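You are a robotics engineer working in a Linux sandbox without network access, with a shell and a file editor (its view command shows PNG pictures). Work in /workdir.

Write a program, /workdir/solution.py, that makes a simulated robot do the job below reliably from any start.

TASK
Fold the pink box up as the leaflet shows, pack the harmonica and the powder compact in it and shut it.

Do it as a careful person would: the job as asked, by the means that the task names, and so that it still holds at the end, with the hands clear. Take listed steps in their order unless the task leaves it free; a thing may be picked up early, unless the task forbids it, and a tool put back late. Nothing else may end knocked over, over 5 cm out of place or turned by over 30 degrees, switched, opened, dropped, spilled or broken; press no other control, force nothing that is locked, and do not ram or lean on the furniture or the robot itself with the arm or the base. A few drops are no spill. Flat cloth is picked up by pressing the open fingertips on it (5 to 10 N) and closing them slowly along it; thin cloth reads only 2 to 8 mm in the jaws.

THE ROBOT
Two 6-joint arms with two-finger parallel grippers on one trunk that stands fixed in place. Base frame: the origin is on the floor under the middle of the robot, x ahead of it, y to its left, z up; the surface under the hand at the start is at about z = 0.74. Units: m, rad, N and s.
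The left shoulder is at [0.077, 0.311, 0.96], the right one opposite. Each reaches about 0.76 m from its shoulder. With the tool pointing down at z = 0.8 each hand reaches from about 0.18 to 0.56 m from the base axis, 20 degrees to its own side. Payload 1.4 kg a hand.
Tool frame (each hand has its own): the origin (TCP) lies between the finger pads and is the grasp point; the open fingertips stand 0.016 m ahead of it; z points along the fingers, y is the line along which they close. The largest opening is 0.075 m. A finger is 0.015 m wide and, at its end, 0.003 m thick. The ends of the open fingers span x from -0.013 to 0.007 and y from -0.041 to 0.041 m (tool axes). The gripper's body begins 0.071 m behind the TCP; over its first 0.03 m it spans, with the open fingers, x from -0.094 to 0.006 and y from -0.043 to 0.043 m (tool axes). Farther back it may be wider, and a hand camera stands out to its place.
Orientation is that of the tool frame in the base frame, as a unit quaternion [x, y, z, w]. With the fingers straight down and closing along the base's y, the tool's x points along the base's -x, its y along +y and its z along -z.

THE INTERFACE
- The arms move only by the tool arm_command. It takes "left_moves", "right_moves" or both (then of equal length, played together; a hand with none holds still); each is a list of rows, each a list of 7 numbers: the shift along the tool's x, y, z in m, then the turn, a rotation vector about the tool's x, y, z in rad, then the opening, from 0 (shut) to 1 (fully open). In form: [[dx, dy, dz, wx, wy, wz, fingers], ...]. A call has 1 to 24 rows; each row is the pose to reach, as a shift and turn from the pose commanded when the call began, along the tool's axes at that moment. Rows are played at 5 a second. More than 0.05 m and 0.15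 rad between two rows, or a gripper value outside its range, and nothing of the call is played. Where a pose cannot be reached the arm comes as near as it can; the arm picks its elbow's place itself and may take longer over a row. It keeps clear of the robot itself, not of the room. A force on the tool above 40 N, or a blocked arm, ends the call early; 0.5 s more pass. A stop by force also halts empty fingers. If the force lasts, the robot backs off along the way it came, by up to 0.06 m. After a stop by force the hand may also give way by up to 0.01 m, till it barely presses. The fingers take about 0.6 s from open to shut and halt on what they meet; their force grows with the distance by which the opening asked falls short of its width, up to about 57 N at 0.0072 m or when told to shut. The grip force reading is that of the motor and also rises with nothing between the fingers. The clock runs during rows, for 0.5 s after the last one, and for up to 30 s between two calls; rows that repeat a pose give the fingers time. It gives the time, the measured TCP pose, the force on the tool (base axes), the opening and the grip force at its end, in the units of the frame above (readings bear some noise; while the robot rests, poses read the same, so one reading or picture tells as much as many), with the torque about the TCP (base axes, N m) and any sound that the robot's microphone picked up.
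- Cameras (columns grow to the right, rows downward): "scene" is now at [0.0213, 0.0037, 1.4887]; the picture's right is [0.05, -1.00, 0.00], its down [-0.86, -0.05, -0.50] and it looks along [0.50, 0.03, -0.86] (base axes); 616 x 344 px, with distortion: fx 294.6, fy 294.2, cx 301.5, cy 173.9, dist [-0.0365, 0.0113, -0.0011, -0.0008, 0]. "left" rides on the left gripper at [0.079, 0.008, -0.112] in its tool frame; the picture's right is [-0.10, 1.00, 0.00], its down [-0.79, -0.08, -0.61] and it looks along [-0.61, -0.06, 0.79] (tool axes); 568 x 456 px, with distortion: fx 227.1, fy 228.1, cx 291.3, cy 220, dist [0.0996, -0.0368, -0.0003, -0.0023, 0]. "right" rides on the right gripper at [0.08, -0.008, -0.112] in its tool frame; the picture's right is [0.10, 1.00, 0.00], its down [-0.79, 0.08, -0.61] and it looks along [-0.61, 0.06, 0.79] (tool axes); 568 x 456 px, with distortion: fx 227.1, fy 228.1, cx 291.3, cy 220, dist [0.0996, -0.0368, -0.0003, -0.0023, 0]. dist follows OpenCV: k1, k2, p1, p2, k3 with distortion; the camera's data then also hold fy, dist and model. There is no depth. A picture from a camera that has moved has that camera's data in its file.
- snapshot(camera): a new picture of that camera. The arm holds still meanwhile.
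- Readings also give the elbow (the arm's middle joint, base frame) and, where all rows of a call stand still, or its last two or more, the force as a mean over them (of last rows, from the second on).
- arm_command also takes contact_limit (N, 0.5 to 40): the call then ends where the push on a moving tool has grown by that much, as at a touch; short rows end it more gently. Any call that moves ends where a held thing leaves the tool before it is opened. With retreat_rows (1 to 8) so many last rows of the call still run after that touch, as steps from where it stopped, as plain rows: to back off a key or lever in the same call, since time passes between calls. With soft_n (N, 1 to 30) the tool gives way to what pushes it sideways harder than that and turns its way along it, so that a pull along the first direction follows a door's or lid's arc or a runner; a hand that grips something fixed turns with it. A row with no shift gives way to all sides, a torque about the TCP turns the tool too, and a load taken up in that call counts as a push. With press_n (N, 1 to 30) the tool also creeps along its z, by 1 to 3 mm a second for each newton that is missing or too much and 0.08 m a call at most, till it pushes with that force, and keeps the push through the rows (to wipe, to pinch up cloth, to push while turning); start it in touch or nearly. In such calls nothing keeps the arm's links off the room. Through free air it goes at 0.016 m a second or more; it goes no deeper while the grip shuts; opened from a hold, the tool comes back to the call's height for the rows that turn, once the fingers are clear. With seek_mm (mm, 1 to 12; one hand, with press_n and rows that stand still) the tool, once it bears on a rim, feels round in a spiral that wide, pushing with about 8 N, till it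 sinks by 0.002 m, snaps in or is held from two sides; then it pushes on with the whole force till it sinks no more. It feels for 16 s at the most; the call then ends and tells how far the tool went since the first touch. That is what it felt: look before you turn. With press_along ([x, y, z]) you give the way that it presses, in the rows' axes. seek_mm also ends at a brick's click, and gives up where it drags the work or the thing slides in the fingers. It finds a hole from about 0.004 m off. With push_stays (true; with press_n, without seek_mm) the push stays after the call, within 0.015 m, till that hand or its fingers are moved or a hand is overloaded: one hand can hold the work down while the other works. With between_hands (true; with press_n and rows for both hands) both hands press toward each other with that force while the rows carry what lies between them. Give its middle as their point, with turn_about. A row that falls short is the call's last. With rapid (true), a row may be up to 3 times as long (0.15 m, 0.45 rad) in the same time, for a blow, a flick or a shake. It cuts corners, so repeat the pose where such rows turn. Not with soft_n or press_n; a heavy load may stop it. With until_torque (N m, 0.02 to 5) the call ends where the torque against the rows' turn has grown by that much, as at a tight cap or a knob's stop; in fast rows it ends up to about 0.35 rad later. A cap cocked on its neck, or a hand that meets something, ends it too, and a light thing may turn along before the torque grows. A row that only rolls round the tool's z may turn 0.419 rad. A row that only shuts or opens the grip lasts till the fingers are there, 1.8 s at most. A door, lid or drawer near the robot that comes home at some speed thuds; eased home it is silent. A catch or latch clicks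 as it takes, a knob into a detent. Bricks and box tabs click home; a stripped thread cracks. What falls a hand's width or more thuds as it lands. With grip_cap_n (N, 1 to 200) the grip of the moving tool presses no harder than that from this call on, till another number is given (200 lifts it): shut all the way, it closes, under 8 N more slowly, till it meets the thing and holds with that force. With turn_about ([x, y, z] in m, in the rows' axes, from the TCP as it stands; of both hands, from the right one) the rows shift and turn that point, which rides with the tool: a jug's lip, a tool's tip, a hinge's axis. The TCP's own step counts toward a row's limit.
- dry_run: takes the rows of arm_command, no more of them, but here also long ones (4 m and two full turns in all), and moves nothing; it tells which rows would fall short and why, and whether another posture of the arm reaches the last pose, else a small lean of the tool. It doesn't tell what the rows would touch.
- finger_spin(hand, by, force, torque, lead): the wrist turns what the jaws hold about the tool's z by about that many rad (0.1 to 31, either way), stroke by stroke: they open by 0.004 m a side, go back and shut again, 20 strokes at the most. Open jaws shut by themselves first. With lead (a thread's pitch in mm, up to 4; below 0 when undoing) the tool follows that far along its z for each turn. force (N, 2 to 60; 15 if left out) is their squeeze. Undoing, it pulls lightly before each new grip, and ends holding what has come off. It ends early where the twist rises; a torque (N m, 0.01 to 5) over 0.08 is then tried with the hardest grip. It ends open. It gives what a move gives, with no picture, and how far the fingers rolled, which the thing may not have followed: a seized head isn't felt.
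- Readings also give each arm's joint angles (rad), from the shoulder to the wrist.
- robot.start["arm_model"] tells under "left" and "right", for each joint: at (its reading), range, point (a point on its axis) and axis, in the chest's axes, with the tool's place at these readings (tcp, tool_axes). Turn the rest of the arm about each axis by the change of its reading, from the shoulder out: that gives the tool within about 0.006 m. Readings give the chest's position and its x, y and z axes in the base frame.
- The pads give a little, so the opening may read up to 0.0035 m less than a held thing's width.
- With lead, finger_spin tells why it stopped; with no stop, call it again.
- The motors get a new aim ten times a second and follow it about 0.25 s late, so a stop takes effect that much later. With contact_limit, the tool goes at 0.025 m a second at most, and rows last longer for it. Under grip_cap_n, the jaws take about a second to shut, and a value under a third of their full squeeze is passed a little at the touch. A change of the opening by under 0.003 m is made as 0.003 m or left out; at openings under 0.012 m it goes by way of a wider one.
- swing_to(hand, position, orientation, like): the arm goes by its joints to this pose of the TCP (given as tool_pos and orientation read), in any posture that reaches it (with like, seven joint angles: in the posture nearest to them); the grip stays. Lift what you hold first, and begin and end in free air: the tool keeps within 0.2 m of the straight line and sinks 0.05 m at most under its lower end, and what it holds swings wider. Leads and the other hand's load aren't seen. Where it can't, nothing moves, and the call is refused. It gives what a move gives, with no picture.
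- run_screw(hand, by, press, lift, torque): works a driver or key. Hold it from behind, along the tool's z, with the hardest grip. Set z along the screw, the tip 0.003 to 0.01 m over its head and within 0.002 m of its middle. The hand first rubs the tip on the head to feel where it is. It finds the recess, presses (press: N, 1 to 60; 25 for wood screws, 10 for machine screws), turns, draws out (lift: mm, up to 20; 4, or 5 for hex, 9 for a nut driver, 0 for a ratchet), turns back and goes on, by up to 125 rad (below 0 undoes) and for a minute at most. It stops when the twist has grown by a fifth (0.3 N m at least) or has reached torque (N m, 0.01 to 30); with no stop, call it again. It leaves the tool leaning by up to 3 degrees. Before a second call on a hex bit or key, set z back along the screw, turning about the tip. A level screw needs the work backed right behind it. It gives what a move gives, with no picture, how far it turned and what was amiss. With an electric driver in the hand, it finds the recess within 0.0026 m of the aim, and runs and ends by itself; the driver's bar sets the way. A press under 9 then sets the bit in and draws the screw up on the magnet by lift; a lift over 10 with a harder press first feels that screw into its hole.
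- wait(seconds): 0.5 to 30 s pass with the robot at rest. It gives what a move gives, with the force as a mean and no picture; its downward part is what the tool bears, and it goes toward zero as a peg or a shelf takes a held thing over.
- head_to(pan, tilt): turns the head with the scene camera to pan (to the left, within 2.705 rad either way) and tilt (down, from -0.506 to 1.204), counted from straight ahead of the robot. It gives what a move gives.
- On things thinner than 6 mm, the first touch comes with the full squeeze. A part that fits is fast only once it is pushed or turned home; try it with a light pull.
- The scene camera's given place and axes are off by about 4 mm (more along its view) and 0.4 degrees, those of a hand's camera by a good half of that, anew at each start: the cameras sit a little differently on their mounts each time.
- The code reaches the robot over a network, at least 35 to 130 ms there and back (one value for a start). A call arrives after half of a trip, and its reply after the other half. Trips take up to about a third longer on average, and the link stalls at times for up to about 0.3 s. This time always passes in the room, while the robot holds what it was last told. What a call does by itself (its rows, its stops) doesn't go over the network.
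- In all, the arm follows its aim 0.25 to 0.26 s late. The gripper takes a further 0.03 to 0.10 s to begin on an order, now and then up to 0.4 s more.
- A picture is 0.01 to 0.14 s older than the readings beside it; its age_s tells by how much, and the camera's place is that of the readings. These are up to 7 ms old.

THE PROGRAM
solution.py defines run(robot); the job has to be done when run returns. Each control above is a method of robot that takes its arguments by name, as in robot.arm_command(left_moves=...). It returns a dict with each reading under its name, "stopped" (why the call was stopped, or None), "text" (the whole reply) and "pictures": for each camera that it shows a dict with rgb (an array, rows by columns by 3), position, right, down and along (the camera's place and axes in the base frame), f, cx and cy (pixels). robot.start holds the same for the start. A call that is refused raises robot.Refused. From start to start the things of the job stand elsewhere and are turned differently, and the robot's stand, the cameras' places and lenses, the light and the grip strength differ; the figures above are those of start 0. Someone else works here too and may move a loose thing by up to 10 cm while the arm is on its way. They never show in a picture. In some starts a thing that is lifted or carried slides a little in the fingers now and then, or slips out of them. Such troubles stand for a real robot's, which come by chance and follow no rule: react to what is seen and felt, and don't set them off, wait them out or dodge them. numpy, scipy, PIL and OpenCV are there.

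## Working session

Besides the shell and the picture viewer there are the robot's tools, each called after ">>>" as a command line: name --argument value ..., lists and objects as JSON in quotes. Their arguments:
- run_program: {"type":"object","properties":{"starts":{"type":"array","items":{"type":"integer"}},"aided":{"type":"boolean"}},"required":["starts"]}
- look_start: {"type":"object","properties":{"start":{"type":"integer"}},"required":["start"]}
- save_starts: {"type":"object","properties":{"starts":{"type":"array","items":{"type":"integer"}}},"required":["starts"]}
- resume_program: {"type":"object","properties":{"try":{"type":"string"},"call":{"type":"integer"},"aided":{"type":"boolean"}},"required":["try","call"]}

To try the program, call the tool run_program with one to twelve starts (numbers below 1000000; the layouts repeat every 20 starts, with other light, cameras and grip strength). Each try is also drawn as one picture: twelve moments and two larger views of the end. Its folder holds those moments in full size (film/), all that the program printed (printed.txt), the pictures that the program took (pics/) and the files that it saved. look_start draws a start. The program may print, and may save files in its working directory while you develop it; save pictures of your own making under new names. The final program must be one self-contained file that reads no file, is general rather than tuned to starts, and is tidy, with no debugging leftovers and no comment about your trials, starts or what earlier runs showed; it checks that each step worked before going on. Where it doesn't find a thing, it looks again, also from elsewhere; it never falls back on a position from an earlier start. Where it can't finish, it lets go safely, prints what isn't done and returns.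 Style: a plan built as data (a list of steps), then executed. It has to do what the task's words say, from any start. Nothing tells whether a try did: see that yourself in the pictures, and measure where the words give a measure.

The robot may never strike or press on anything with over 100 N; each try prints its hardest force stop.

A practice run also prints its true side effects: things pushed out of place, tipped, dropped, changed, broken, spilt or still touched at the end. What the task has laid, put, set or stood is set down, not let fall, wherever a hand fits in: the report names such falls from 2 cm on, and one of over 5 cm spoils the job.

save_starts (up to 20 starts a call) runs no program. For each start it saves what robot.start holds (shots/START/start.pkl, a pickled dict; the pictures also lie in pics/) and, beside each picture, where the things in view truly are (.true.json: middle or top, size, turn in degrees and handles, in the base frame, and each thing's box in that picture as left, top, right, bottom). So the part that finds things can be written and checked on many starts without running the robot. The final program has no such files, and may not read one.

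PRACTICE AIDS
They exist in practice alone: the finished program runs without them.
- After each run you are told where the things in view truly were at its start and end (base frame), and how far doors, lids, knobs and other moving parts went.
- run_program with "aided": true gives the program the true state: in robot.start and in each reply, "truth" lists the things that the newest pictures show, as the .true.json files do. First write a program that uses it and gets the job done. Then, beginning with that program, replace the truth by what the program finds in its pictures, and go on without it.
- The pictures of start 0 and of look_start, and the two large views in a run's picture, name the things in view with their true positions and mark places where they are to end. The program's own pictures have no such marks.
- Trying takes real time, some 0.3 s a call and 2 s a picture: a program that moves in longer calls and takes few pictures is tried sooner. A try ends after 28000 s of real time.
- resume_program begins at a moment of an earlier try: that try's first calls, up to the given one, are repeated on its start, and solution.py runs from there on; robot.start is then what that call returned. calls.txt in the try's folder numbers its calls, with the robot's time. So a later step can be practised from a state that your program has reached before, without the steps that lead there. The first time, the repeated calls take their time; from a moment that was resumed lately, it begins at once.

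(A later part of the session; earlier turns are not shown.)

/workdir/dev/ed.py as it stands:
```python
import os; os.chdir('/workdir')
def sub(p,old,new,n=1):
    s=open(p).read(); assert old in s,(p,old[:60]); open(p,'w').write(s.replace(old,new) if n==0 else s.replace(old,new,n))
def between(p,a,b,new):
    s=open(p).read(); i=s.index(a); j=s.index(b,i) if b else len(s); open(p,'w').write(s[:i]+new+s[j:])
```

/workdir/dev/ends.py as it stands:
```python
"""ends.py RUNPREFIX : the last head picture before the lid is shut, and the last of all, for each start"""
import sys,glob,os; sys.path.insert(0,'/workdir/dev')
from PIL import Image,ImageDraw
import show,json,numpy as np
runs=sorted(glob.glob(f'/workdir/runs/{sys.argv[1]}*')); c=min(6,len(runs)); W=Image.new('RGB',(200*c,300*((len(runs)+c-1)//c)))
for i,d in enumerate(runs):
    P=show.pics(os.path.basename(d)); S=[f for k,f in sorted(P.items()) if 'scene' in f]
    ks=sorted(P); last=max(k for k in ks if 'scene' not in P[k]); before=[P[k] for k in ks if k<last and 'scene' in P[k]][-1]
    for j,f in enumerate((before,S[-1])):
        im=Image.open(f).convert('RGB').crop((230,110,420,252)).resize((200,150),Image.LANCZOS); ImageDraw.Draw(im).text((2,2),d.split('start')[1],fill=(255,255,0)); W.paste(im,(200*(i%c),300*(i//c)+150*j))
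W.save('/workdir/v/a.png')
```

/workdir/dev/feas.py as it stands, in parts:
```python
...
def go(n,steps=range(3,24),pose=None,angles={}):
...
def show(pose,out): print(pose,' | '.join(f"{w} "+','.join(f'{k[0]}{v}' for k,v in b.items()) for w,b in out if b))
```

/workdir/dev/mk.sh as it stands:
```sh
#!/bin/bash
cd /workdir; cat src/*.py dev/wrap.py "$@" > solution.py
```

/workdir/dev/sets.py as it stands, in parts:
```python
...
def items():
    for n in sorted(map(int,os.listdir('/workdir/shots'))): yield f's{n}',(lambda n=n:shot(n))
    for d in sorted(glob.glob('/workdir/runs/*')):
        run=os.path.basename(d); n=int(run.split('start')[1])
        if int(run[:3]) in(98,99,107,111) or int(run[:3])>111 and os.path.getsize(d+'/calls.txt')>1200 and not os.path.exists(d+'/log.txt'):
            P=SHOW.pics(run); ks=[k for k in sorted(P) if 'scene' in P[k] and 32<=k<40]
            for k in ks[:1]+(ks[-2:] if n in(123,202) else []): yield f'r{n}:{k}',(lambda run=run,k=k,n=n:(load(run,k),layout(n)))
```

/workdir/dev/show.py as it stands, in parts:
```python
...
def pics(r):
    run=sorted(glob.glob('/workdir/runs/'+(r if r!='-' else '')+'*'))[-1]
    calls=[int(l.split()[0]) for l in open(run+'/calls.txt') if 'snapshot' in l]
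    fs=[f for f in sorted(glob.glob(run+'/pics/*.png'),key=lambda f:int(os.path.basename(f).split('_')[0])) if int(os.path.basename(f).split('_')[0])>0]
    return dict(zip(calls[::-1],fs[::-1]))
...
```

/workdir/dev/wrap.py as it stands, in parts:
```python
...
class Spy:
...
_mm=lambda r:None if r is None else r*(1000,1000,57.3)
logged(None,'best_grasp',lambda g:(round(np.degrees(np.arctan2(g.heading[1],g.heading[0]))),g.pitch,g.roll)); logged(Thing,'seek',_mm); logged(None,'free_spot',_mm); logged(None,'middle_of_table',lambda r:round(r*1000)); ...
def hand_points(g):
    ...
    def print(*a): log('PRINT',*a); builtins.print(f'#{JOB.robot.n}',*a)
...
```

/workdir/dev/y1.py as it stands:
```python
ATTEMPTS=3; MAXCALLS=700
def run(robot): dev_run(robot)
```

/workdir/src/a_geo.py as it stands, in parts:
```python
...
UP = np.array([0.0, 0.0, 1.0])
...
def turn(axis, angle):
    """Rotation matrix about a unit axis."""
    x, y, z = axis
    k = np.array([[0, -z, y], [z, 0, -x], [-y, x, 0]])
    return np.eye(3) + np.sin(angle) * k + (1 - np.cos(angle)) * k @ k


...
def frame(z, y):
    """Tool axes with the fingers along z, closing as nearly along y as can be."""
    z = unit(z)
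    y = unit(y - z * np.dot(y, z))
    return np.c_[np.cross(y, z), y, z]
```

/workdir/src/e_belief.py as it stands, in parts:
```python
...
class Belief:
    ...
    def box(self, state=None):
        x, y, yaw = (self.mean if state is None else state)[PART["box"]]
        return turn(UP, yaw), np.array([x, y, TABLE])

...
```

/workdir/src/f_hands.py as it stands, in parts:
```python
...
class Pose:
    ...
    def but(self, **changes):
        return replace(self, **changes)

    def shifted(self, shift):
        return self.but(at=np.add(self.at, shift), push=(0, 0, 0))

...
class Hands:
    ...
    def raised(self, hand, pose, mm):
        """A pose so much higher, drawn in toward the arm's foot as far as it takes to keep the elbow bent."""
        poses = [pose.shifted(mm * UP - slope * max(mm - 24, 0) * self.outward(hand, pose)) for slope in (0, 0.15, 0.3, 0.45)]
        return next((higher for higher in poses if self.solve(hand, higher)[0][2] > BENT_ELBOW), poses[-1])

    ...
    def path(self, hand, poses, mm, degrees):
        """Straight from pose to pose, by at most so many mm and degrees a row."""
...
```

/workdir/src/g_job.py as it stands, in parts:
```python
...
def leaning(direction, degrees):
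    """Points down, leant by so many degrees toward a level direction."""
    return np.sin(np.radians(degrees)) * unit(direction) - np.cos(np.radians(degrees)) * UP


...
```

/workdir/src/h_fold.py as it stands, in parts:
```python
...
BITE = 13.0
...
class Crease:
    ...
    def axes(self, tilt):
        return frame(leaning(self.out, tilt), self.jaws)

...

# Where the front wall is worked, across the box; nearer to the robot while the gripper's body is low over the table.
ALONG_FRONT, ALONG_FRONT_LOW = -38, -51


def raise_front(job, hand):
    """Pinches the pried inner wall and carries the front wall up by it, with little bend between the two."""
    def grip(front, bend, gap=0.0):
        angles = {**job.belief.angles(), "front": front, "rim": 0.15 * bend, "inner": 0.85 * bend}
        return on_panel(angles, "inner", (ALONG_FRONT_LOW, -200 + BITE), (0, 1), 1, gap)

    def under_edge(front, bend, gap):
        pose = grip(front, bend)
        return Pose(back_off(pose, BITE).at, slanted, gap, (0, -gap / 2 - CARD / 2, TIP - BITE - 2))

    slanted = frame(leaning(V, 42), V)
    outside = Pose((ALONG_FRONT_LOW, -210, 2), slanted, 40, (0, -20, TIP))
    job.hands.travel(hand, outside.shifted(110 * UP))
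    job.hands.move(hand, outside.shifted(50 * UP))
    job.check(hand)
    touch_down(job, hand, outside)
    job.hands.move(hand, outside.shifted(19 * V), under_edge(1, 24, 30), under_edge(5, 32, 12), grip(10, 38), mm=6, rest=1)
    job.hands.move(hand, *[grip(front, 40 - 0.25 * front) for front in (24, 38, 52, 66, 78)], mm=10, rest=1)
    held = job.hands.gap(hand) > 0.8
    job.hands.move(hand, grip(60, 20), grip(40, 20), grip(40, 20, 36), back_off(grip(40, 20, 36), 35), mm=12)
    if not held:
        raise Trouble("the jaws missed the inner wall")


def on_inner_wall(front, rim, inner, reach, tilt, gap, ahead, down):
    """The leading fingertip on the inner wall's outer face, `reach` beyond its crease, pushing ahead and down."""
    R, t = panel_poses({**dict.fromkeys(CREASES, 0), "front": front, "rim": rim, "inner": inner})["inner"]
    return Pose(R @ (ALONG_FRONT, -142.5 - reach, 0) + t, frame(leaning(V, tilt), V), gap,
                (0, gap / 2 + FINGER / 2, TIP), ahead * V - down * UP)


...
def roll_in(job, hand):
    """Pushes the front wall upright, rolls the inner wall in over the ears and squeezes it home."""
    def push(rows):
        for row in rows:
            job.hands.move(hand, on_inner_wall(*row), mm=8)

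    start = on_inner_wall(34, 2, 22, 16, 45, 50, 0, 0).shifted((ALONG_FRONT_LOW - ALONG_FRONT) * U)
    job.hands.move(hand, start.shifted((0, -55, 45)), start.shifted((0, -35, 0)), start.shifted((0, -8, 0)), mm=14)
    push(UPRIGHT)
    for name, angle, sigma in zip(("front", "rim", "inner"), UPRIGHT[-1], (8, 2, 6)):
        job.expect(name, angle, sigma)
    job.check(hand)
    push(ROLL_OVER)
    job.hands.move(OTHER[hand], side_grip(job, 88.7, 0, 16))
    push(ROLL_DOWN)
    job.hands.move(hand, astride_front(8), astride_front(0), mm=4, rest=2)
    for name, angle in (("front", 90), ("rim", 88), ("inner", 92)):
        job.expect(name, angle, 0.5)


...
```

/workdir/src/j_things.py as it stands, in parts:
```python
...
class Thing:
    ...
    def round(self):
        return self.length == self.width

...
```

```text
truly, at the end (base frame, m): pink box middle [0.379, 0.008, 0.741], turned -3.0 degrees; harmonica middle [0.382, 0.035, 0.752], turned 176.0 degrees; pink box inside top [0.379, 0.01, 0.743], turned -3.0 degrees; powder compact middle [0.375, -0.009, 0.751], turned -38.0 degrees; cedar block middle [0.295, -0.335, 0.779], turned -73.0 degrees; brush middle [0.37, -0.335, 0.784], turned -88.0 degrees; folded grey shorts middle [0.336, -0.332, 0.763], turned -89.0 degrees; folded black shorts middle [0.323, -0.342, 0.747], turned -91.0 degrees; cedar ring middle [0.335, 0.605, 0.79], turned -81.0 degrees; folded orange t-shirt middle [0.336, 0.61, 0.771], turned -89.0 degrees; folded red t-shirt middle [0.335, 0.602, 0.75], turned -91.0 degrees; green t-shirt middle [0.57, -0.301, 0.776], its own corners (two of the hem, then the upper outer ends) [[0.491, -0.305, 0.745], [0.563, -0.297, 0.745], [0.619, -0.399, 0.745], [0.515, -0.224, 0.745]], the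 middle of its top edge [0.654, -0.324, 0.749], 21% lying open; pink box left back ear middle [0.331, 0.084, 0.771], turned to 90.0 degrees (shut 90.0, open 0.0); pink box wall top middle [0.374, -0.065, 0.8], turned to 90.6 degrees (shut 90.0, open 0.0); pink box back wall middle [0.383, 0.086, 0.771], turned to 87.9 degrees (shut 90.0, open 0.0); white tray middle [0.567, -0.31, 0.765], turned -90.0 degrees
truly, parts that move: pink box left lid wing turns from 90 (shut) to 0 (open) degrees: 0 at the start, 0 to 172 on the way, 91.1 at the end; pink box left back ear turns from 90 (shut) to 0 (open) degrees: 0 at the start, -33.2 to 172.1 on the way, 90 at the end; pink box lid turns from 90 (shut) to 0 (open) degrees: 0 at the start, -4.1 to 93.5 on the way, 92.1 at the end; pink box back wall turns from 90 (shut) to 0 (open) degrees: -0 at the start, -4.2 to 90.4 on the way, 87.9 at the end; pink box lid flap turns from 90 (shut) to 0 (open) degrees: 0 at the start, 0 to 138.6 on the way, 87.7 at the end; pink box left side turns from 90 (shut) to 0 (open) degrees: -0 at the start, -0 to 150.6 on the way, 89.7 at the end; pink box right lid wing turns from 90 (shut) to 0 (open) degrees: 0 at the start, 0 to 172 on the way, 97.8 at the end; pink box right back ear turns from 90 (shut) to 0 (open) degrees: 0 at the start, -25 to 172.1 on the way, 89.5 at the end
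Trouble while trying to pack the powder compact: the powder compact is not in the jaws
Trouble while trying to pack the powder compact: the right arm's move ended early: stopped in row 5 (right hand): the force on the tool passed its limit at 40 N (the readings are from after the stop); the commanded pose is now the measured one
The box is folded, packed and shut.

start 517: the program ran to its end; ended at 833 s after 466 calls; force stops 0; side effects: none; picture: runs/121_start517/film.png
truly, at the start (base frame, m): pink box middle [0.337, 0.015, 0.741], turned 13.0 degrees; harmonica middle [0.53, 0.145, 0.749], turned -82.0 degrees; pink box inside top [0.336, 0.017, 0.743], turned 13.0 degrees; powder compact middle [0.559, -0.231, 0.748], turned -105.0 degrees; brush middle [0.32, -0.485, 0.784], turned -88.0 degrees; cedar ring middle [0.285, 0.455, 0.79], turned -81.0 degrees; cedar block middle [0.245, -0.485, 0.779], turned -73.0 degrees; folded orange t-shirt middle [0.286, 0.46, 0.771], turned -89.0 degrees; folded grey shorts middle [0.286, -0.482, 0.763], turned -89.0 degrees; folded black shorts middle [0.273, -0.492, 0.747], turned -91.0 degrees; folded red t-shirt middle [0.285, 0.452, 0.75], turned -91.0 degrees; green t-shirt middle [0.52, -0.451, 0.776], its own corners (two of the hem, then the upper outer ends) [[0.441, -0.455, 0.745], [0.513, -0.447, 0.745], [0.569, -0.549, 0.745], [0.465, -0.374, 0.745]], the middle of its top edge [0.604, -0.474, 0.749], 21% lying open; blue shorts middle [0.521, 0.43, 0.775], its own corners (two of the hem, then the upper outer ends) [[0.472, 0.446, 0.745], [0.514, 0.33, 0.745], [0.555, 0.378, 0.745], [0.552, 0.423, 0.745]], the middle of its top edge [0.615, 0.459, 0.749], 26% lying open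; tub middle [0.517, 0.43, 0.777], turned -90.0 degrees; white tray middle [0.517, -0.46, 0.765], turned -90.0 degrees; pink box lid flap middle [0.271, 0.311, 0.741], turned to 0.0 degrees (shut 90.0, open 0.0)
truly, at the end (base frame, m): pink box middle [0.371, -0.101, 0.741], turned -3.0 degrees; harmonica middle [0.368, -0.072, 0.752], turned -3.0 degrees; pink box inside top [0.371, -0.099, 0.743], turned -3.0 degrees; powder compact middle [0.368, -0.128, 0.751], turned -17.0 degrees; cedar ring middle [0.285, 0.455, 0.79], turned -81.0 degrees; folded orange t-shirt middle [0.286, 0.46, 0.771], turned -89.0 degrees; brush middle [0.32, -0.485, 0.784], turned -88.0 degrees; cedar block middle [0.245, -0.485, 0.779], turned -73.0 degrees; folded grey shorts middle [0.286, -0.482, 0.763], turned -89.0 degrees; folded red t-shirt middle [0.285, 0.452, 0.75], turned -91.0 degrees; folded black shorts middle [0.273, -0.492, 0.747], turned -91.0 degrees; pink box wall top middle [0.366, -0.174, 0.8], turned to 91.9 degrees (shut 90.0, open 0.0); pink box left front ear middle [0.314, -0.171, 0.771], turned to 89.6 degrees (shut 90.0, open 0.0); pink box front wall middle [0.366, -0.177, 0.771], turned to 89.5 degrees (shut 90.0, open 0.0); pink box inner wall middle [0.367, -0.17, 0.771], turned to 87.4 degrees (shut 90.0, open 0.0); pink box lid flap middle [0.367, -0.166, 0.775], turned to 87.5 degrees (shut 90.0, open 0.0)
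truly, parts that move: pink box lid flap turns from 90 (shut) to 0 (open) degrees: 0 at the start, 0 to 144.2 on the way, 87.5 at the end; pink box inner wall turns from 90 (shut) to 0 (open) degrees: -0 at the start, -0 to 102.5 on the way, 87.4 at the end; pink box lid turns from 90 (shut) to 0 (open) degrees: 0 at the start, -6 to 94.1 on the way, 92.3 at the end; pink box right lid wing turns from 90 (shut) to 0 (open) degrees: 0 at the start, 0 to 172 on the way, 98.7 at the end; pink box left lid wing turns from 90 (shut) to 0 (open) degrees: 0 at the start, 0 to 172 on the way, 91.5 at the end; pink box back wall turns from 90 (shut) to 0 (open) degrees: -0 at the start, -1.7 to 90.4 on the way, 87.9 at the end; pink box right back ear turns from 90 (shut) to 0 (open) degrees: 0 at the start, -34.3 to 172.1 on the way, 89.5 at the end; pink box left back ear turns from 90 (shut) to 0 (open) degrees: 0 at the start, -35.2 to 172.1 on the way, 90.6 at the end
The box is folded, packed and shut.

start 518: the program ran to its end; ended at 768 s after 447 calls; force stops 0; side effects: none; picture: runs/121_start518/film.png
truly, at the start (base frame, m): pink box middle [0.34, -0.044, 0.741], turned 12.0 degrees; harmonica middle [0.511, 0.229, 0.749], turned -52.0 degrees; pink box inside top [0.34, -0.042, 0.743], turned 12.0 degrees; powder compact middle [0.546, -0.201, 0.748], turned -85.0 degrees; pink box right lid wing middle [0.393, 0.183, 0.741], turned to 0.0 degrees (shut 90.0, open 0.0); pink box lid middle [0.296, 0.159, 0.741], turned to 0.0 degrees (shut 90.0, open 0.0); cedar block middle [0.245, -0.435, 0.779], turned -73.0 degrees; brush middle [0.32, -0.435, 0.784], turned -88.0 degrees; pink box right back ear middle [0.427, 0.08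, 0.741], turned to 0.0 degrees (shut 90.0, open 0.0); pink box lid flap middle [0.276, 0.253, 0.741], turned to 0.0 degrees (shut 90.0, open 0.0); folded grey shorts middle [0.286, -0.432, 0.763], turned -89.0 degrees; pink box back wall middle [0.318, 0.06, 0.741], turned to -0.0 degrees (shut 90.0, open 0.0); folded black shorts middle [0.273, -0.442, 0.747], turned -91.0 degrees; pink box left lid wing middle [0.199, 0.142, 0.741], turned to 0.0 degrees (shut 90.0, open 0.0); pink box left back ear middle [0.21, 0.033, 0.741], turned to 0.0 degrees (shut 90.0, open 0.0); pink box right side middle [0.449, -0.02, 0.741], turned to -0.0 degrees (shut 90.0, open 0.0)
truly, at the end (base frame, m): pink box middle [0.381, -0.063, 0.741], turned -3.0 degrees; harmonica middle [0.376, -0.033, 0.752], turned -3.0 degrees; powder compact middle [0.379, -0.088, 0.751], turned 4.0 degrees; brush middle [0.32, -0.435, 0.784], turned -88.0 degrees; cedar block middle [0.245, -0.435, 0.779], turned -73.0 degrees; folded grey shorts middle [0.286, -0.432, 0.763], turned -89.0 degrees; cedar ring middle [0.285, 0.505, 0.79], turned -81.0 degrees; folded black shorts middle [0.273, -0.442, 0.747], turned -91.0 degrees; folded orange t-shirt middle [0.286, 0.51, 0.771], turned -89.0 degrees; folded red t-shirt middle [0.285, 0.502, 0.75], turned -91.0 degrees; pink box wall top middle [0.377, -0.136, 0.8], turned to 91.1 degrees (shut 90.0, open 0.0); green t-shirt middle [0.52, -0.401, 0.776], its own corners (two of the hem, then the upper outer ends) [[0.441, -0.405, 0.745], [0.513, -0.397, 0.745], [0.569, -0.499, 0.745], [0.465, -0.324, 0.745]], the middle of its top edge [0.604, -0.424, 0.749], 21% lying open; pink box left front ear middle [0.325, -0.133, 0.771], turned to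 89.6 degrees (shut 90.0, open 0.0); pink box front wall middle [0.377, -0.14, 0.771], turned to 89.5 degrees (shut 90.0, open 0.0); pink box inner wall middle [0.377, -0.133, 0.771], turned to 88.3 degrees (shut 90.0, open 0.0); pink box lid flap middle [0.377, -0.128, 0.775], turned to 87.7 degrees (shut 90.0, open 0.0)
truly, parts that move: pink box right lid wing turns from 90 (shut) to 0 (open) degrees: 0 at the start, 0 to 172 on the way, 97.4 at the end; pink box lid turns from 90 (shut) to 0 (open) degrees: 0 at the start, -2.2 to 93.3 on the way, 92.2 at the end; pink box right back ear turns from 90 (shut) to 0 (open) degrees: 0 at the start, -29.4 to 172 on the way, 89.5 at the end; pink box lid flap turns from 90 (shut) to 0 (open) degrees: 0 at the start, 0 to 139.4 on the way, 87.7 at the end; pink box back wall turns from 90 (shut) to 0 (open) degrees: -0 at the start, -1.6 to 90.4 on the way, 87.9 at the end; pink box left lid wing turns from 90 (shut) to 0 (open) degrees: 0 at the start, 0 to 172 on the way, 91.8 at the end; pink box left back ear turns from 90 (shut) to 0 (open) degrees: 0 at the start, -28.9 to 172.1 on the way, 90.5 at the end; pink box right side turns from 90 (shut) to 0 (open) degrees: -0 at the start, -0 to 149.5 on the way, 89.7 at the end
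The box is folded, packed and shut.

start 519: the program ran to its end; ended at 748 s after 442 calls; force stops 0; side effects: none; picture: runs/121_start519/film.png
truly, at the start (base frame, m): pink box middle [0.399, -0.026, 0.741], turned 26.0 degrees; harmonica middle [0.604, 0.217, 0.749], turned -88.0 degrees; pink box inside top [0.398, -0.025, 0.743], turned 26.0 degrees; powder compact middle [0.641, -0.204, 0.748], turned -53.0 degrees; pink box left front ear middle [0.345, -0.167, 0.741], turned to -0.0 degrees (shut 90.0, open 0.0); pink box wall top middle [0.46, -0.151, 0.741], turned to -0.0 degrees (shut 90.0, open 0.0); pink box front wall middle [0.446, -0.122, 0.741], turned to -0.0 degrees (shut 90.0, open 0.0); pink box left side middle [0.299, -0.075, 0.741], turned to -0.0 degrees (shut 90.0, open 0.0); pink box inner wall middle [0.475, -0.18, 0.741], turned to -0.0 degrees (shut 90.0, open 0.0); cedar ring middle [0.385, 0.505, 0.79], turned -81.0 degrees; folded orange t-shirt middle [0.386, 0.51, 0.771], turned -89.0 degrees; folded red t-shirt middle [0.385, 0.502, 0.75], turned -91.0 degrees; cedar block middle [0.345, -0.435, 0.779], turned -73.0 degrees; folded grey shorts middle [0.386, -0.432, 0.763], turned -89.0 degrees; brush middle [0.42, -0.435, 0.784], turned -88.0 degrees; folded black shorts middle [0.373, -0.442, 0.747], turned -91.0 degrees
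truly, at the end (base frame, m): pink box middle [0.376, -0.064, 0.741], turned -4.0 degrees; harmonica middle [0.379, -0.034, 0.752], turned 177.0 degrees; cedar block middle [0.345, -0.435, 0.779], turned -73.0 degrees; brush middle [0.42, -0.435, 0.784], turned -88.0 degrees; folded grey shorts middle [0.386, -0.432, 0.763], turned -89.0 degrees; cedar ring middle [0.385, 0.505, 0.79], turned -81.0 degrees; folded black shorts middle [0.373, -0.442, 0.747], turned -91.0 degrees; folded orange t-shirt middle [0.386, 0.51, 0.771], turned -89.0 degrees; folded red t-shirt middle [0.385, 0.502, 0.75], turned -91.0 degrees; pink box wall top middle [0.371, -0.138, 0.8], turned to 91.4 degrees (shut 90.0, open 0.0); pink box left front ear middle [0.319, -0.134, 0.771], turned to 89.6 degrees (shut 90.0, open 0.0); pink box front wall middle [0.371, -0.141, 0.771], turned to 89.5 degrees (shut 90.0, open 0.0); pink box inner wall middle [0.371, -0.134, 0.771], turned to 87.9 degrees (shut 90.0, open 0.0); pink box lid flap middle [0.372, -0.129, 0.775], turned to 87.4 degrees (shut 90.0, open 0.0); pink box lid middle [0.377, -0.057, 0.8], turned to 92.4 degrees (shut 90.0, open 0.0); pink box left lid wing middle [0.3, -0.056, 0.778], turned to 91.2 degrees (shut 90.0, open 0.0)
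truly, parts that move: pink box left front ear turns from 90 (shut) to 0 (open) degrees: -0 at the start, -38.7 to 162.5 on the way, 89.6 at the end; pink box wall top turns from 90 (shut) to 0 (open) degrees: -0 at the start, -0.4 to 97.7 on the way, 91.4 at the end; pink box front wall turns from 90 (shut) to 0 (open) degrees: -0 at the start, -0.7 to 90.6 on the way, 89.5 at the end; pink box left side turns from 90 (shut) to 0 (open) degrees: -0 at the start, -0 to 152.1 on the way, 89.7 at the end; pink box inner wall turns from 90 (shut) to 0 (open) degrees: -0 at the start, -0 to 104.7 on the way, 87.9 at the end; pink box lid flap turns from 90 (shut) to 0 (open) degrees: 0 at the start, 0 to 140.2 on the way, 87.4 at the end; pink box right lid wing turns from 90 (shut) to 0 (open) degrees: 0 at the start, 0 to 172 on the way, 97.6 at the end; pink box lid turns from 90 (shut) to 0 (open) degrees: -0 at the start, -4.2 to 94.2 on the way, 92.4 at the end
The box is folded, packed and shut.
```

```bash
cd /workdir; export OMP_NUM_THREADS=1; python dev/ends.py 121; cp v/a.png v/ends121.png; cat > /tmp/t.py <<'E'
import sys; sys.path.insert(0,'/workdir/dev')
import show, numpy as np, cv2
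from PIL import Image
for run,(x0,x1,y0,y1) in (('121_start502',(385,425,125,165)),('121_start505',(385,425,125,165))):
  P=show.pics(run); S=[(k,f) for k,f in sorted(P.items()) if 'scene' in f]
  ref=None
  for k,f in S:
    im=np.asarray(Image.open(f).convert('L')).astype(np.float32)
    if ref is None: ref=im[y0:y1,x0:x1]
    r=cv2.matchTemplate(im[y0-12:y1+12,x0-12:x1+12],ref,cv2.TM_CCOEFF_NORMED); i,j=np.unravel_index(r.argmax(),r.shape); print(k,i-12,j-12,round(float(r.max()),2),end=' | ')
  print(); print(' '.join(f'{k}{f.split("_")[-1][0]}' for k,f in sorted(P.items())))
E
python /tmp/t.py; python dev/show.py 121_start516
```

```text
4 0 0 1.0 | 18 0 0 0.99 | 32 0 0 0.99 | 33 0 0 0.99 | 34 0 0 0.99 | 35 0 0 0.99 | 38 0 0 0.69 | 47 0 0 0.45 | 237 1 -3 0.92 | 238 1 -3 0.92 | 252 1 -3 0.92 | 253 1 -3 0.92 | 260 12 11 0.5 | 353 12 12 0.5 | 357 1 -3 0.92 | 358 1 -3 0.92 | 374 1 -3 0.92 | 375 1 -3 0.92 | 376 1 -3 0.92 | 377 1 -3 0.92 | 393 1 -3 0.92 | 394 1 -3 0.92 | 421 1 -3 0.92 | 
4s 6l 8l 10l 12l 14l 16l 18s 20r 22r 24r 26r 28r 30r 32s 33s 34s 35s 38s 47s 59l 73l 84l 87l 101l 112l 121r 144r 150r 153r 159r 169l 175l 178l 184l 193l 199r 209r 225l 237s 238s 241l 252s 253s 256r 260s 264l 278l 289l 292l 306l 317l 320l 334l 343l 346l 353s 357s 358s 361l 368l 374s 375s 376s 377s 380r 387r 393s 394s 397r 421s
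4 0 0 1.0 | 18 0 0 1.0 | 32 0 0 1.0 | 33 0 0 1.0 | 34 0 0 1.0 | 35 0 0 1.0 | 49 0 0 1.0 | 52 0 0 0.61 | 64 0 0 0.96 | 257 1 -3 0.89 | 258 1 -3 0.89 | 272 1 -3 0.89 | 273 1 -3 0.89 | 280 1 -3 0.51 | 375 1 -3 0.5 | 379 1 -3 0.89 | 380 1 -3 0.89 | 393 1 -3 0.89 | 394 1 -3 0.89 | 395 1 -3 0.89 | 411 1 -3 0.89 | 412 1 -3 0.89 | 413 1 -3 0.89 | 414 1 -3 0.89 | 430 1 -3 0.89 | 431 1 -3 0.89 | 458 1 -3 0.89 | 
4s 6l 8l 10l 12l 14l 16l 18s 20r 22r 24r 26r 28r 30r 32s 33s 34s 35s 38r 49s 52s 64s 76l 90l 101l 104l 118l 129l 138r 161r 167r 170r 176r 186l 192l 195l 201l 210l 216r 226r 245l 257s 258s 261l 272s 273s 276r 280s 284l 298l 309l 312l 326l 339l 342l 356l 365l 368l 375s 379s 380s 383l 393s 394s 395s 398l 405l 411s 412s 413s 414s 417r 424r 430s 431s 434r 458s
['4s', '6l', '8l', '10l', '12l', '14l', '16l', '18s', '20r', '22r', '24r', '26r', '28r', '30r', '32s', '33s', '34s', '35s', '38s', '50s', '62l', '76l', '87l', '90l', '110l', '123l', '132r', '154r', '160r', '163r', '169r', '179l', '185l', '188l', '194l', '203l', '209r', '219r', '235l', '247s', '248s', '249s', '252r', '256s', '260l', '274l', '284l', '287l', '313l', '315l', '343l', '345l', '365l', '376l', '379l', '393l', '402l', '405l', '412s', '416s', '417s', '420l', '427l', '433s', '434s', '435s', '436s', '439r', '448s', '449s', '450s', '453r', '462s', '463s', '464s', '467r', '474r', '475s', '481s', '482s', '485r', '509s']
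```

View /workdir/v/ends121.png

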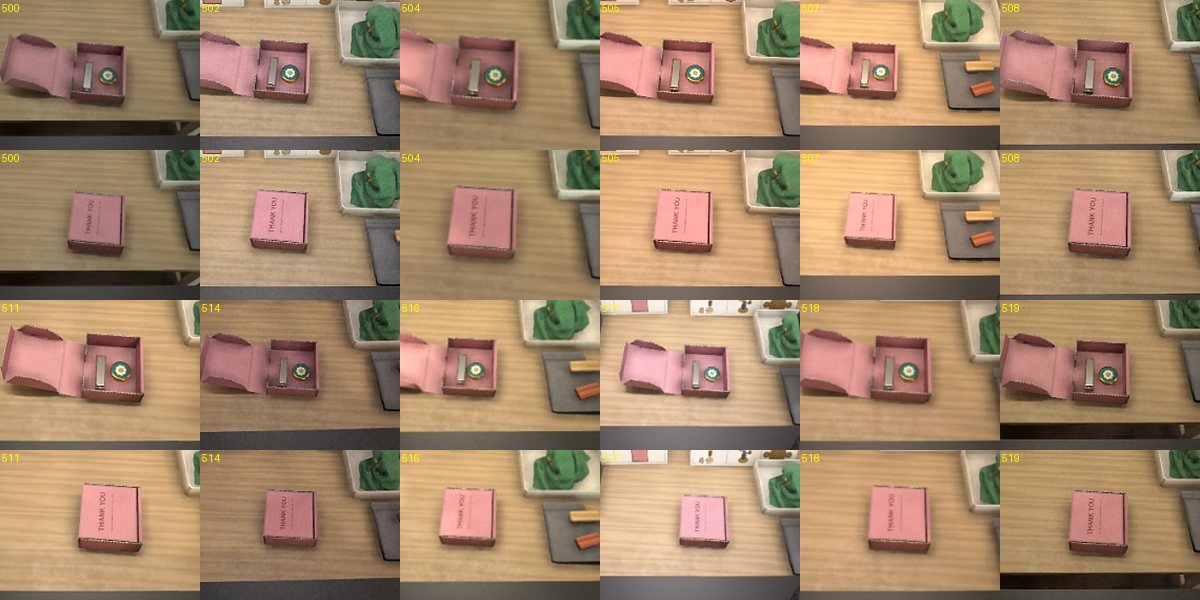

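```bash
cd /workdir; export OMP_NUM_THREADS=1; python dev/show.py 121_start516 436 439 448 453 462 467;  awk 'NR>=436 && NR<=482 {printf "%s:%s:%s ", $1,$2,substr($4,1,4)}' runs/121_start516/calls.txt; cp solution.py /tmp/keep.py; dev/mk.sh dev/y1.py; cd dev; sed -n 1,40p feas.py | cut -c1-220; timeout 500 python - <<'E' 2>&1 | tail -30 | cut -c1-300
from feas import *
G['MAXCALLS']=1e9
for n in (2,5): show(n,go(n,range(3,17)))
E
cp /tmp/keep.py /workdir/solution.py
```

```text
436:725.8:snap 437:729.7:arm_ 438:731.7:arm_ 439:731.7:snap 440:732.9:arm_ 441:734.5:arm_ 442:739.3:arm_ 443:740.4:arm_ 444:742.2:arm_ 445:745.2:arm_ 446:745.9:swin 447:746.7:swin 448:746.7:snap 449:747.1:snap 450:747.2:snap 451:751.6:arm_ 452:753.6:arm_ 453:753.6:snap 454:755.0:arm_ 455:756.5:arm_ 456:757.3:swin 457:758.5:arm_ 458:760.5:arm_ 459:764.0:arm_ 460:764.8:swin 461:765.5:swin 462:765.6:snap 463:766.0:snap 464:766.1:snap 465:770.5:arm_ 466:772.4:arm_ 467:772.5:snap 468:773.9:arm_ 469:775.4:arm_ 470:778.9:arm_ 471:782.0:arm_ 472:784.5:arm_ 473:785.7:arm_ 474:785.8:snap 475:786.0:snap 476:787.9:arm_ 477:789.6:arm_ 478:791.4:arm_ 479:793.8:arm_ 480:798.3:arm_ 481:798.4:snap 482:798.5:snap """python3 dev/feas.py x,y,yaw ... [steps=a:b] [v] : runs PLAN of solution.py kinematically at these box poses"""
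import sys,types,os,itertools; sys.path.insert(0,'/workdir/dev')
from mock import *
os.makedirs('/tmp/mock',exist_ok=True); os.chdir('/tmp/mock')
M=types.ModuleType('sol'); sys.modules['sol']=M; G=M.__dict__; G['MOCK']=True
exec(compile(open('/workdir/solution.py').read().replace('miss > WORST_MISS','False'),'/workdir/solution.py','exec'),G)
VERB='v' in sys.argv; LIM={'high':-12,'miss':-2,'table':4,'limit':-10,'arms':14,'stand':-1,'clutter':20}
_s=G['Hands'].solve; BAD=[]
def solve(self,h,pose,seed=None):
    r=_s(self,h,pose,seed)
    if r[2]>3: BAD.append((round(r[2]),h[0],np.round(pose.at),np.round(pose.axes[:,2],2).tolist(),np.round(r[0],2).tolist()))
    return r
G['Hands'].solve=solve
def go(n,steps=range(3,24),pose=None,angles={}):
    M=Mock(n,G); job=G['JOB']=G['Job'](G['Spy'](M)); G['OFFSET'][:2]=OFF[n]; T={t['name']:t for t in M.start['truth']}
    for k in('harmonica','powder compact'): G['PLACES'][k]=np.r_[T[k]['centre'][:2],np.radians(T[k]['yaw'])]
    G['make_room'](job,*G['PLAN'][3 if steps[0]<17 else 16].arguments)
    t=T['pink box']; job.belief.mean[:3]=job.work_place if steps[0]>4 else [*t['centre'][:2],np.radians(t['yaw'])]
    if pose: job.belief.mean[:3]=job.work_place=np.array([pose[0]/1000,pose[1]/1000,np.radians(pose[2])])
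    for k,a in angles.items(): job.belief.mean[G['FOLD'][k]]=a
    for h in('left','right'): job.hands.park(h)
    out=[]
    for i in steps:
        step=G['PLAN'][i]; G['WORST'].clear(); BAD.clear()
        try: G['carry_out'](job,G['replace'](step,work=G['make_room']) if step.work.__name__=='make_room' else step)
        except G['Trouble'] as e: G['WORST']['T'+str(e)[:20]]=-99
        bad={k:v for k,v in G['WORST'].items() if v<LIM.get(k,0)}; out.append((i,bad))
        for k in bad if VERB else (): print('    ',i,k,bad[k],G['WHY'].get(k,''))
        if VERB and BAD: print('    ',i,len(BAD),*max(BAD,key=lambda b:b[0]))
    return out
OFF=[(50,0),(0,-50),(-50,50),(0,-100),(0,50),(-50,50),(-50,-50),(0,100),(0,0),(-50,0),(0,0),(0,-50),(0,-50),(0,-50),(0,0),(-50,-50),(0,100),(-50,-50),(-50,0),(50,0)]
def show(pose,out): print(pose,' | '.join(f"{w} "+','.join(f'{k[0]}{v}' for k,v in b.items()) for w,b in out if b))
2 9 c18 | 11 c18 | 13 c1 | 14 c1
5 9 c18 | 11 c18 | 13 c1 | 14 c1
```

View /workdir/v/a.png

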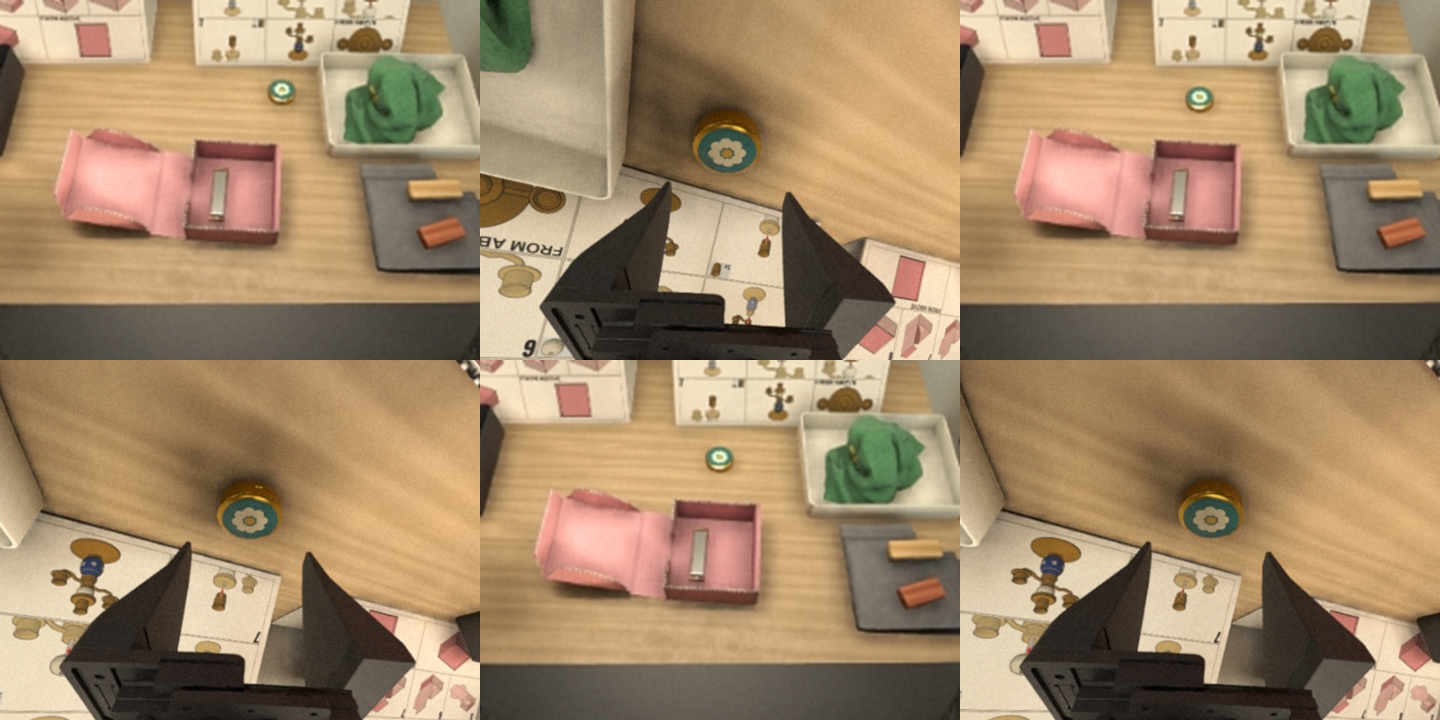

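```bash
cd /workdir; export OMP_NUM_THREADS=1; cat > dev/mock_on.sh <<'E'
#!/bin/bash
# builds a dev program beside solution.py, for the mock only
cd /workdir; cat src/*.py dev/wrap.py dev/y1.py > /tmp/mock_solution.py
E
chmod +x dev/mock_on.sh; sed -i "s#open('/workdir/solution.py')#open('/tmp/mock_solution.py')#" dev/feas.py; dev/mock_on.sh; cd dev; timeout 500 python - v <<'E' 2>&1 | tail -30 | cut -c1-300
from feas import *
G['MAXCALLS']=1e9
for n in (2,4,7): show(n,go(n,range(13,16),angles={'side+':80,'side-':80,'inner':20})); print(G['JOB'].work_place*(1000,1000,57.3))
E
python show.py 121_start502 193 199 209 225
```

```text
     13 clutter 1 r at[ -51. -195.   14.] z[ -0.  67. -74.] g40 box1 -21 [ 462. -216.   69.]
     14 clutter 1 r at[ -51. -200.   44.] z[ -0.  71. -71.] g50 box1 -11 [ 433. -213.   46.]
2 13 c1 | 14 c1
[370.   46.   14.2]
     13 clutter 1 r at[ -51. -195.   14.] z[ -0.  67. -74.] g40 box1 -21 [ 462. -216.   69.]
     14 clutter 2 r at[ -51. -195.   33.] z[ -0.  71. -71.] g50 box1 -9 [ 475. -211.   47.]
4 13 c1 | 14 c2
[370.   46.   14.2]
     13 clutter 2 r at[ -51. -195.   27.] z[ -0.  67. -74.] g40 box1 [-94. -43. -55.] [ 456. -193.   51.]
     14 clutter 2 r at[ -51. -195.   33.] z[ -0.  71. -71.] g50 box1 [-94. -43. -55.] [ 456. -194.   52.]
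     14 arms 12 r at[-38. -63.  12.] z[  -0.   -0. -100.] g32 (18, 15) [ 66. -20. 190.] [ 64.   5. 152.]
7 13 c2 | 14 c2,a12
[370.   71.    9.2]
```

View /workdir/v/a.png

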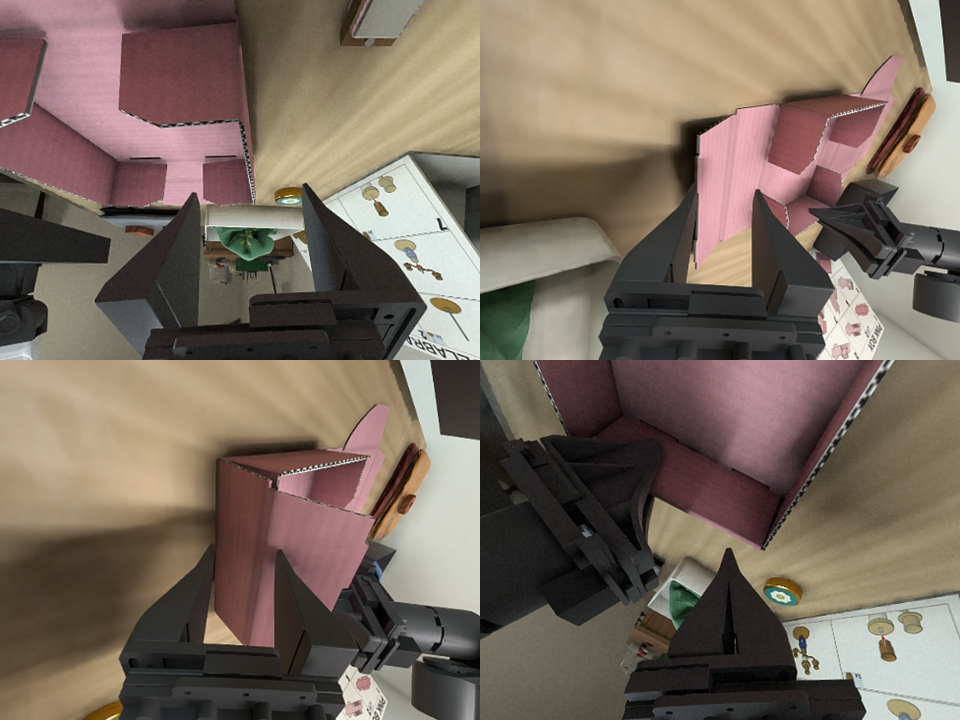

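```bash
cd /workdir/dev; export OMP_NUM_THREADS=1; cat > /tmp/m1.py <<'E'
import sys; sys.path.insert(0,'/workdir/dev')
from feas import *
G['MAXCALLS']=1e9; LIM.update(clutter=24,arms=20,stand=2,limit=30,miss=-1)
for a in sys.argv[1:]:
    n,*p=map(float,a.split(',')); show(a,go(int(n),range(5,16),pose=p))
E
(timeout 550 python /tmp/m1.py 2,370,46,14 2,370,58,14 2,370,62,13 2,366,60,14 7,370,71,9 > /tmp/o1 2>&1 & timeout 550 python /tmp/m1.py 7,370,82,9 9,370,21,19 9,370,30,18 6,370,-4,24 3,370,-28,29 > /tmp/o2 2>&1; wait); cat /tmp/o1 /tmp/o2 | cut -c1-250; grep -h middle_of /workdir/runs/11[3-8]*/log.txt | sort | uniq -c | tr '\n' ' ' | sed 's/middle_of_table//g; s/  */ /g'
```

```text
2,370,46,14 5 s1,l17 | 8 l17 | 9 c19,l17 | 11 c19 | 13 c1 | 14 c0,a17
2,370,58,14 5 s1,l17 | 8 l17 | 9 c7,l17 | 10 l25 | 11 c7,l21 | 13 c4 | 14 c9,a16
2,370,62,13 5 s0,l17 | 8 l17 | 9 c4,l17 | 10 l17,m-2 | 11 c4,l21 | 13 c5 | 14 c12,a15
2,366,60,14 5 s-3,l17 | 8 l17 | 9 c5,l17 | 10 l17 | 11 c5,l26 | 13 c5 | 14 c11,a15
7,370,71,9 5 c14,s-1,l17,m-3 | 7 c14 | 8 c19,l17 | 9 m-2,l17 | 10 h-13,l17,m-13 | 13 c3 | 14 c3,a12
7,370,82,9 5 s-1,l17,m-2 | 8 l17 | 9 m-4,l17 | 10 h-15,l17,m-15 | 11 l18 | 13 c3 | 14 c3,a11
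9,370,21,19 5 l17 | 8 l17 | 9 c13,l17 | 11 c11 | 13 c2 | 14 c4
9,370,30,18 5 l17 | 8 l17 | 9 c4,l17 | 11 c1 | 13 c6 | 14 c10
6,370,-4,24 5 l17 | 8 l17 | 9 l17 | 11 c23 | 13 c22
3,370,-28,29 5 l17 | 8 l17 | 9 l17 | 13 l17 | 14 m-2,l17
 2 -14 1 -68 1 -70 2 -8 2 140 2 142 2 34 5 36 
```

```bash
cd /workdir/dev; export OMP_NUM_THREADS=1; cp ../src/h_fold.py /tmp/h_fold_121.py; python - <<'E'
from ed import *
p='/workdir/src/h_fold.py'
sub(p,'''# Where the front wall is worked, across the box; nearer to the robot while the gripper's body is low over the table.
ALONG_FRONT, ALONG_FRONT_LOW = -38, -51
''','''# Where the front wall is worked, across the box. While the gripper's body is low over the table, the hand is nearer
# to the robot and askew, which lifts the body's far corner.
ALONG_FRONT, ALONG_FRONT_LOW, ASKEW = -38, -51, 0.18
''')
sub(p,'''(ALONG_FRONT_LOW, -200 + BITE), (0, 1), 1, gap)''','''(ALONG_FRONT_LOW, -200 + BITE), (ASKEW, 1), 1, gap)''')
sub(p,'''    slanted = frame(leaning(V, 42), V)
''','''    slanted = frame(leaning(V, 42) + ASKEW * U, leaning(V, 132))
''')
sub(p,'''    start = on_inner_wall(34, 2, 22, 16, 45, 50, 0, 0).shifted((ALONG_FRONT_LOW - ALONG_FRONT) * U)
''','''    start = on_inner_wall(34, 2, 22, 16, 45, 50, 0, 0).shifted((ALONG_FRONT_LOW - ALONG_FRONT) * U)
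    start = start.but(axes=frame(start.axes[:, 2] + ASKEW * U, start.axes[:, 1]))
''')
E
./mock_on.sh; cat > /tmp/m1.py <<'E'
import sys; sys.path.insert(0,'/workdir/dev')
from feas import *
G['MAXCALLS']=1e9; LIM.update(clutter=40,arms=20,stand=10,limit=60,miss=-1,table=8)
for n in map(int,sys.argv[1].split(',')):
    show(n,go(n,range(13,15),angles={'side+':80,'side-':80,'inner':20}))
E
(timeout 550 python /tmp/m1.py 2,4,7,9 v > /tmp/o1 2>&1 & timeout 550 python /tmp/m1.py 0,3,6,1 > /tmp/o2 2>&1; wait); cat /tmp/o1 /tmp/o2 | cut -c1-200
```

```text
     13 clutter -6 r at[ -51. -195.   14.] z[ 18.  66. -73.] g40 box1 -9 [ 464. -220.   48.]
     13 limit 17 r at[-167. -407.  273.] z[   1.   -1. -100.] g116 
     14 clutter -2 r at[ -51. -200.   44.] z[ 18.  70. -70.] g50 box1 -11 [ 425. -221.   51.]
     14 arms 17 r at[-38. -63.  12.] z[  -0.   -0. -100.] g32 (18, 15) [ 71. -29. 190.] [ 64.   5. 152.]
2 13 c-6,l17 | 14 c-2,a17
     13 clutter -6 r at[ -51. -195.   14.] z[ 18.  66. -73.] g40 box1 -9 [ 464. -220.   48.]
     13 limit 17 r at[-167. -407.  273.] z[   1.   -1. -100.] g116 
     14 clutter 4 r at[ -51. -195.   33.] z[ 18.  70. -70.] g50 box1 -9 [ 465. -224.   58.]
     14 arms 17 r at[-38. -63.  12.] z[  -0.   -0. -100.] g32 (18, 15) [ 71. -29. 190.] [ 64.   5. 152.]
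4 13 c-6,l17 | 14 c4,a17
     13 clutter 11 r at[ -51. -195.   14.] z[ 18.  66. -73.] g40 box5 -13 [ 348. -202.   39.]
     13 limit 17 r at[-138. -444.  273.] z[   1.   -1. -100.] g116 
     14 clutter 14 r at[ -51. -195.   33.] z[ 18.  70. -70.] g50 box5 -13 [ 349. -206.   50.]
     14 arms 12 r at[-38. -63.  12.] z[  -0.   -0. -100.] g32 (18, 15) [ 66. -20. 190.] [ 64.   5. 152.]
7 13 c11,l17 | 14 c14,a12
     13 clutter 1 r at[ -51. -195.   14.] z[ 18.  66. -73.] g40 box1 -19 [ 405. -264.   68.]
     13 limit 17 r at[-191. -367.  273.] z[   1.   -1. -100.] g116 
     14 clutter 5 r at[ -51. -200.   44.] z[ 18.  70. -70.] g50 box1 -13 [ 399. -260.   61.]
9 13 c1,l17 | 14 c5
0 13 c31,l17 | 14 c31
3 13 c39,l17
6 13 c18,l17 | 14 c26
1 13 c29,l17 | 14 c34
```

```bash
cd /workdir/dev; export OMP_NUM_THREADS=1; cp /tmp/h_fold_121.py ../src/h_fold.py; python - <<'E'
from ed import *
p='/workdir/src/h_fold.py'
sub(p,'''# Where the front wall is worked, across the box; nearer to the robot while the gripper's body is low over the table.
ALONG_FRONT, ALONG_FRONT_LOW = -38, -51
''','''# Where the front wall is worked, across the box. While the gripper's body is low over the table, the hand is nearer
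# to the robot and rolled so that the body's far corner is raised.
ALONG_FRONT, ALONG_FRONT_LOW = -38, -51
ROLLED = turn(UP, -0.2)
''')
sub(p,'''    slanted = frame(leaning(V, 42), V)
''','''    slanted = frame(leaning(V, 42), V) @ ROLLED
''')
sub(p,'''    start = on_inner_wall(34, 2, 22, 16, 45, 50, 0, 0).shifted((ALONG_FRONT_LOW - ALONG_FRONT) * U)
''','''    start = on_inner_wall(34, 2, 22, 16, 45, 50, 0, 0).shifted((ALONG_FRONT_LOW - ALONG_FRONT) * U)
    start = start.but(axes=start.axes @ ROLLED)
''')
E
./mock_on.sh; (timeout 550 python /tmp/m1.py 2,4,7,9 v > /tmp/o1 2>&1 & timeout 550 python /tmp/m1.py 0,3,6,1 > /tmp/o2 2>&1; wait); cat /tmp/o1 /tmp/o2 | grep -v "limit 17\|arms" | cut -c1-200
```

```text
     13 clutter 4 r at[ -55. -195.   14.] z[ -0.  67. -74.] g40 box1 -19 [ 398. -235.   69.]
     14 clutter 1 r at[ -46. -194.   33.] z[ -0.  71. -71.] g50 box1 -13 [ 398. -226.   52.]
2 13 c4,l17 | 14 c1,a17
     13 clutter 13 r at[ -55. -195.   14.] z[ -0.  67. -74.] g40 box1 -21 [ 459. -205.   79.]
     14 clutter 18 r at[ -46. -199.   44.] z[ -0.  71. -71.] g50 box1 -11 [ 444. -203.   54.]
4 13 c13,l17 | 14 c18,a17
     13 clutter 1 r at[ -55. -195.   14.] z[ -0.  67. -74.] g40 box1 [-94. -43. -55.] [ 457. -179.   51.]
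     14 clutter 7 r at[ -46. -194.   33.] z[ -0.  71. -71.] g50 box1 -9 [ 463. -178.   61.]
7 13 c1,l17 | 14 c7,a12
     13 clutter 4 r at[ -55. -195.   14.] z[ -0.  67. -74.] g40 box1 -19 [ 423. -257.   69.]
     14 clutter 8 r at[ -46. -199.   44.] z[ -0.  71. -71.] g50 box1 -13 [ 423. -252.   63.]
9 13 c4,l17 | 14 c8
0 13 c32,l17 | 14 c38
3 13 l17 | 14 m-3,l17
6 13 c22,l17 | 14 c35
1 13 c25,l17 | 14 c35
```

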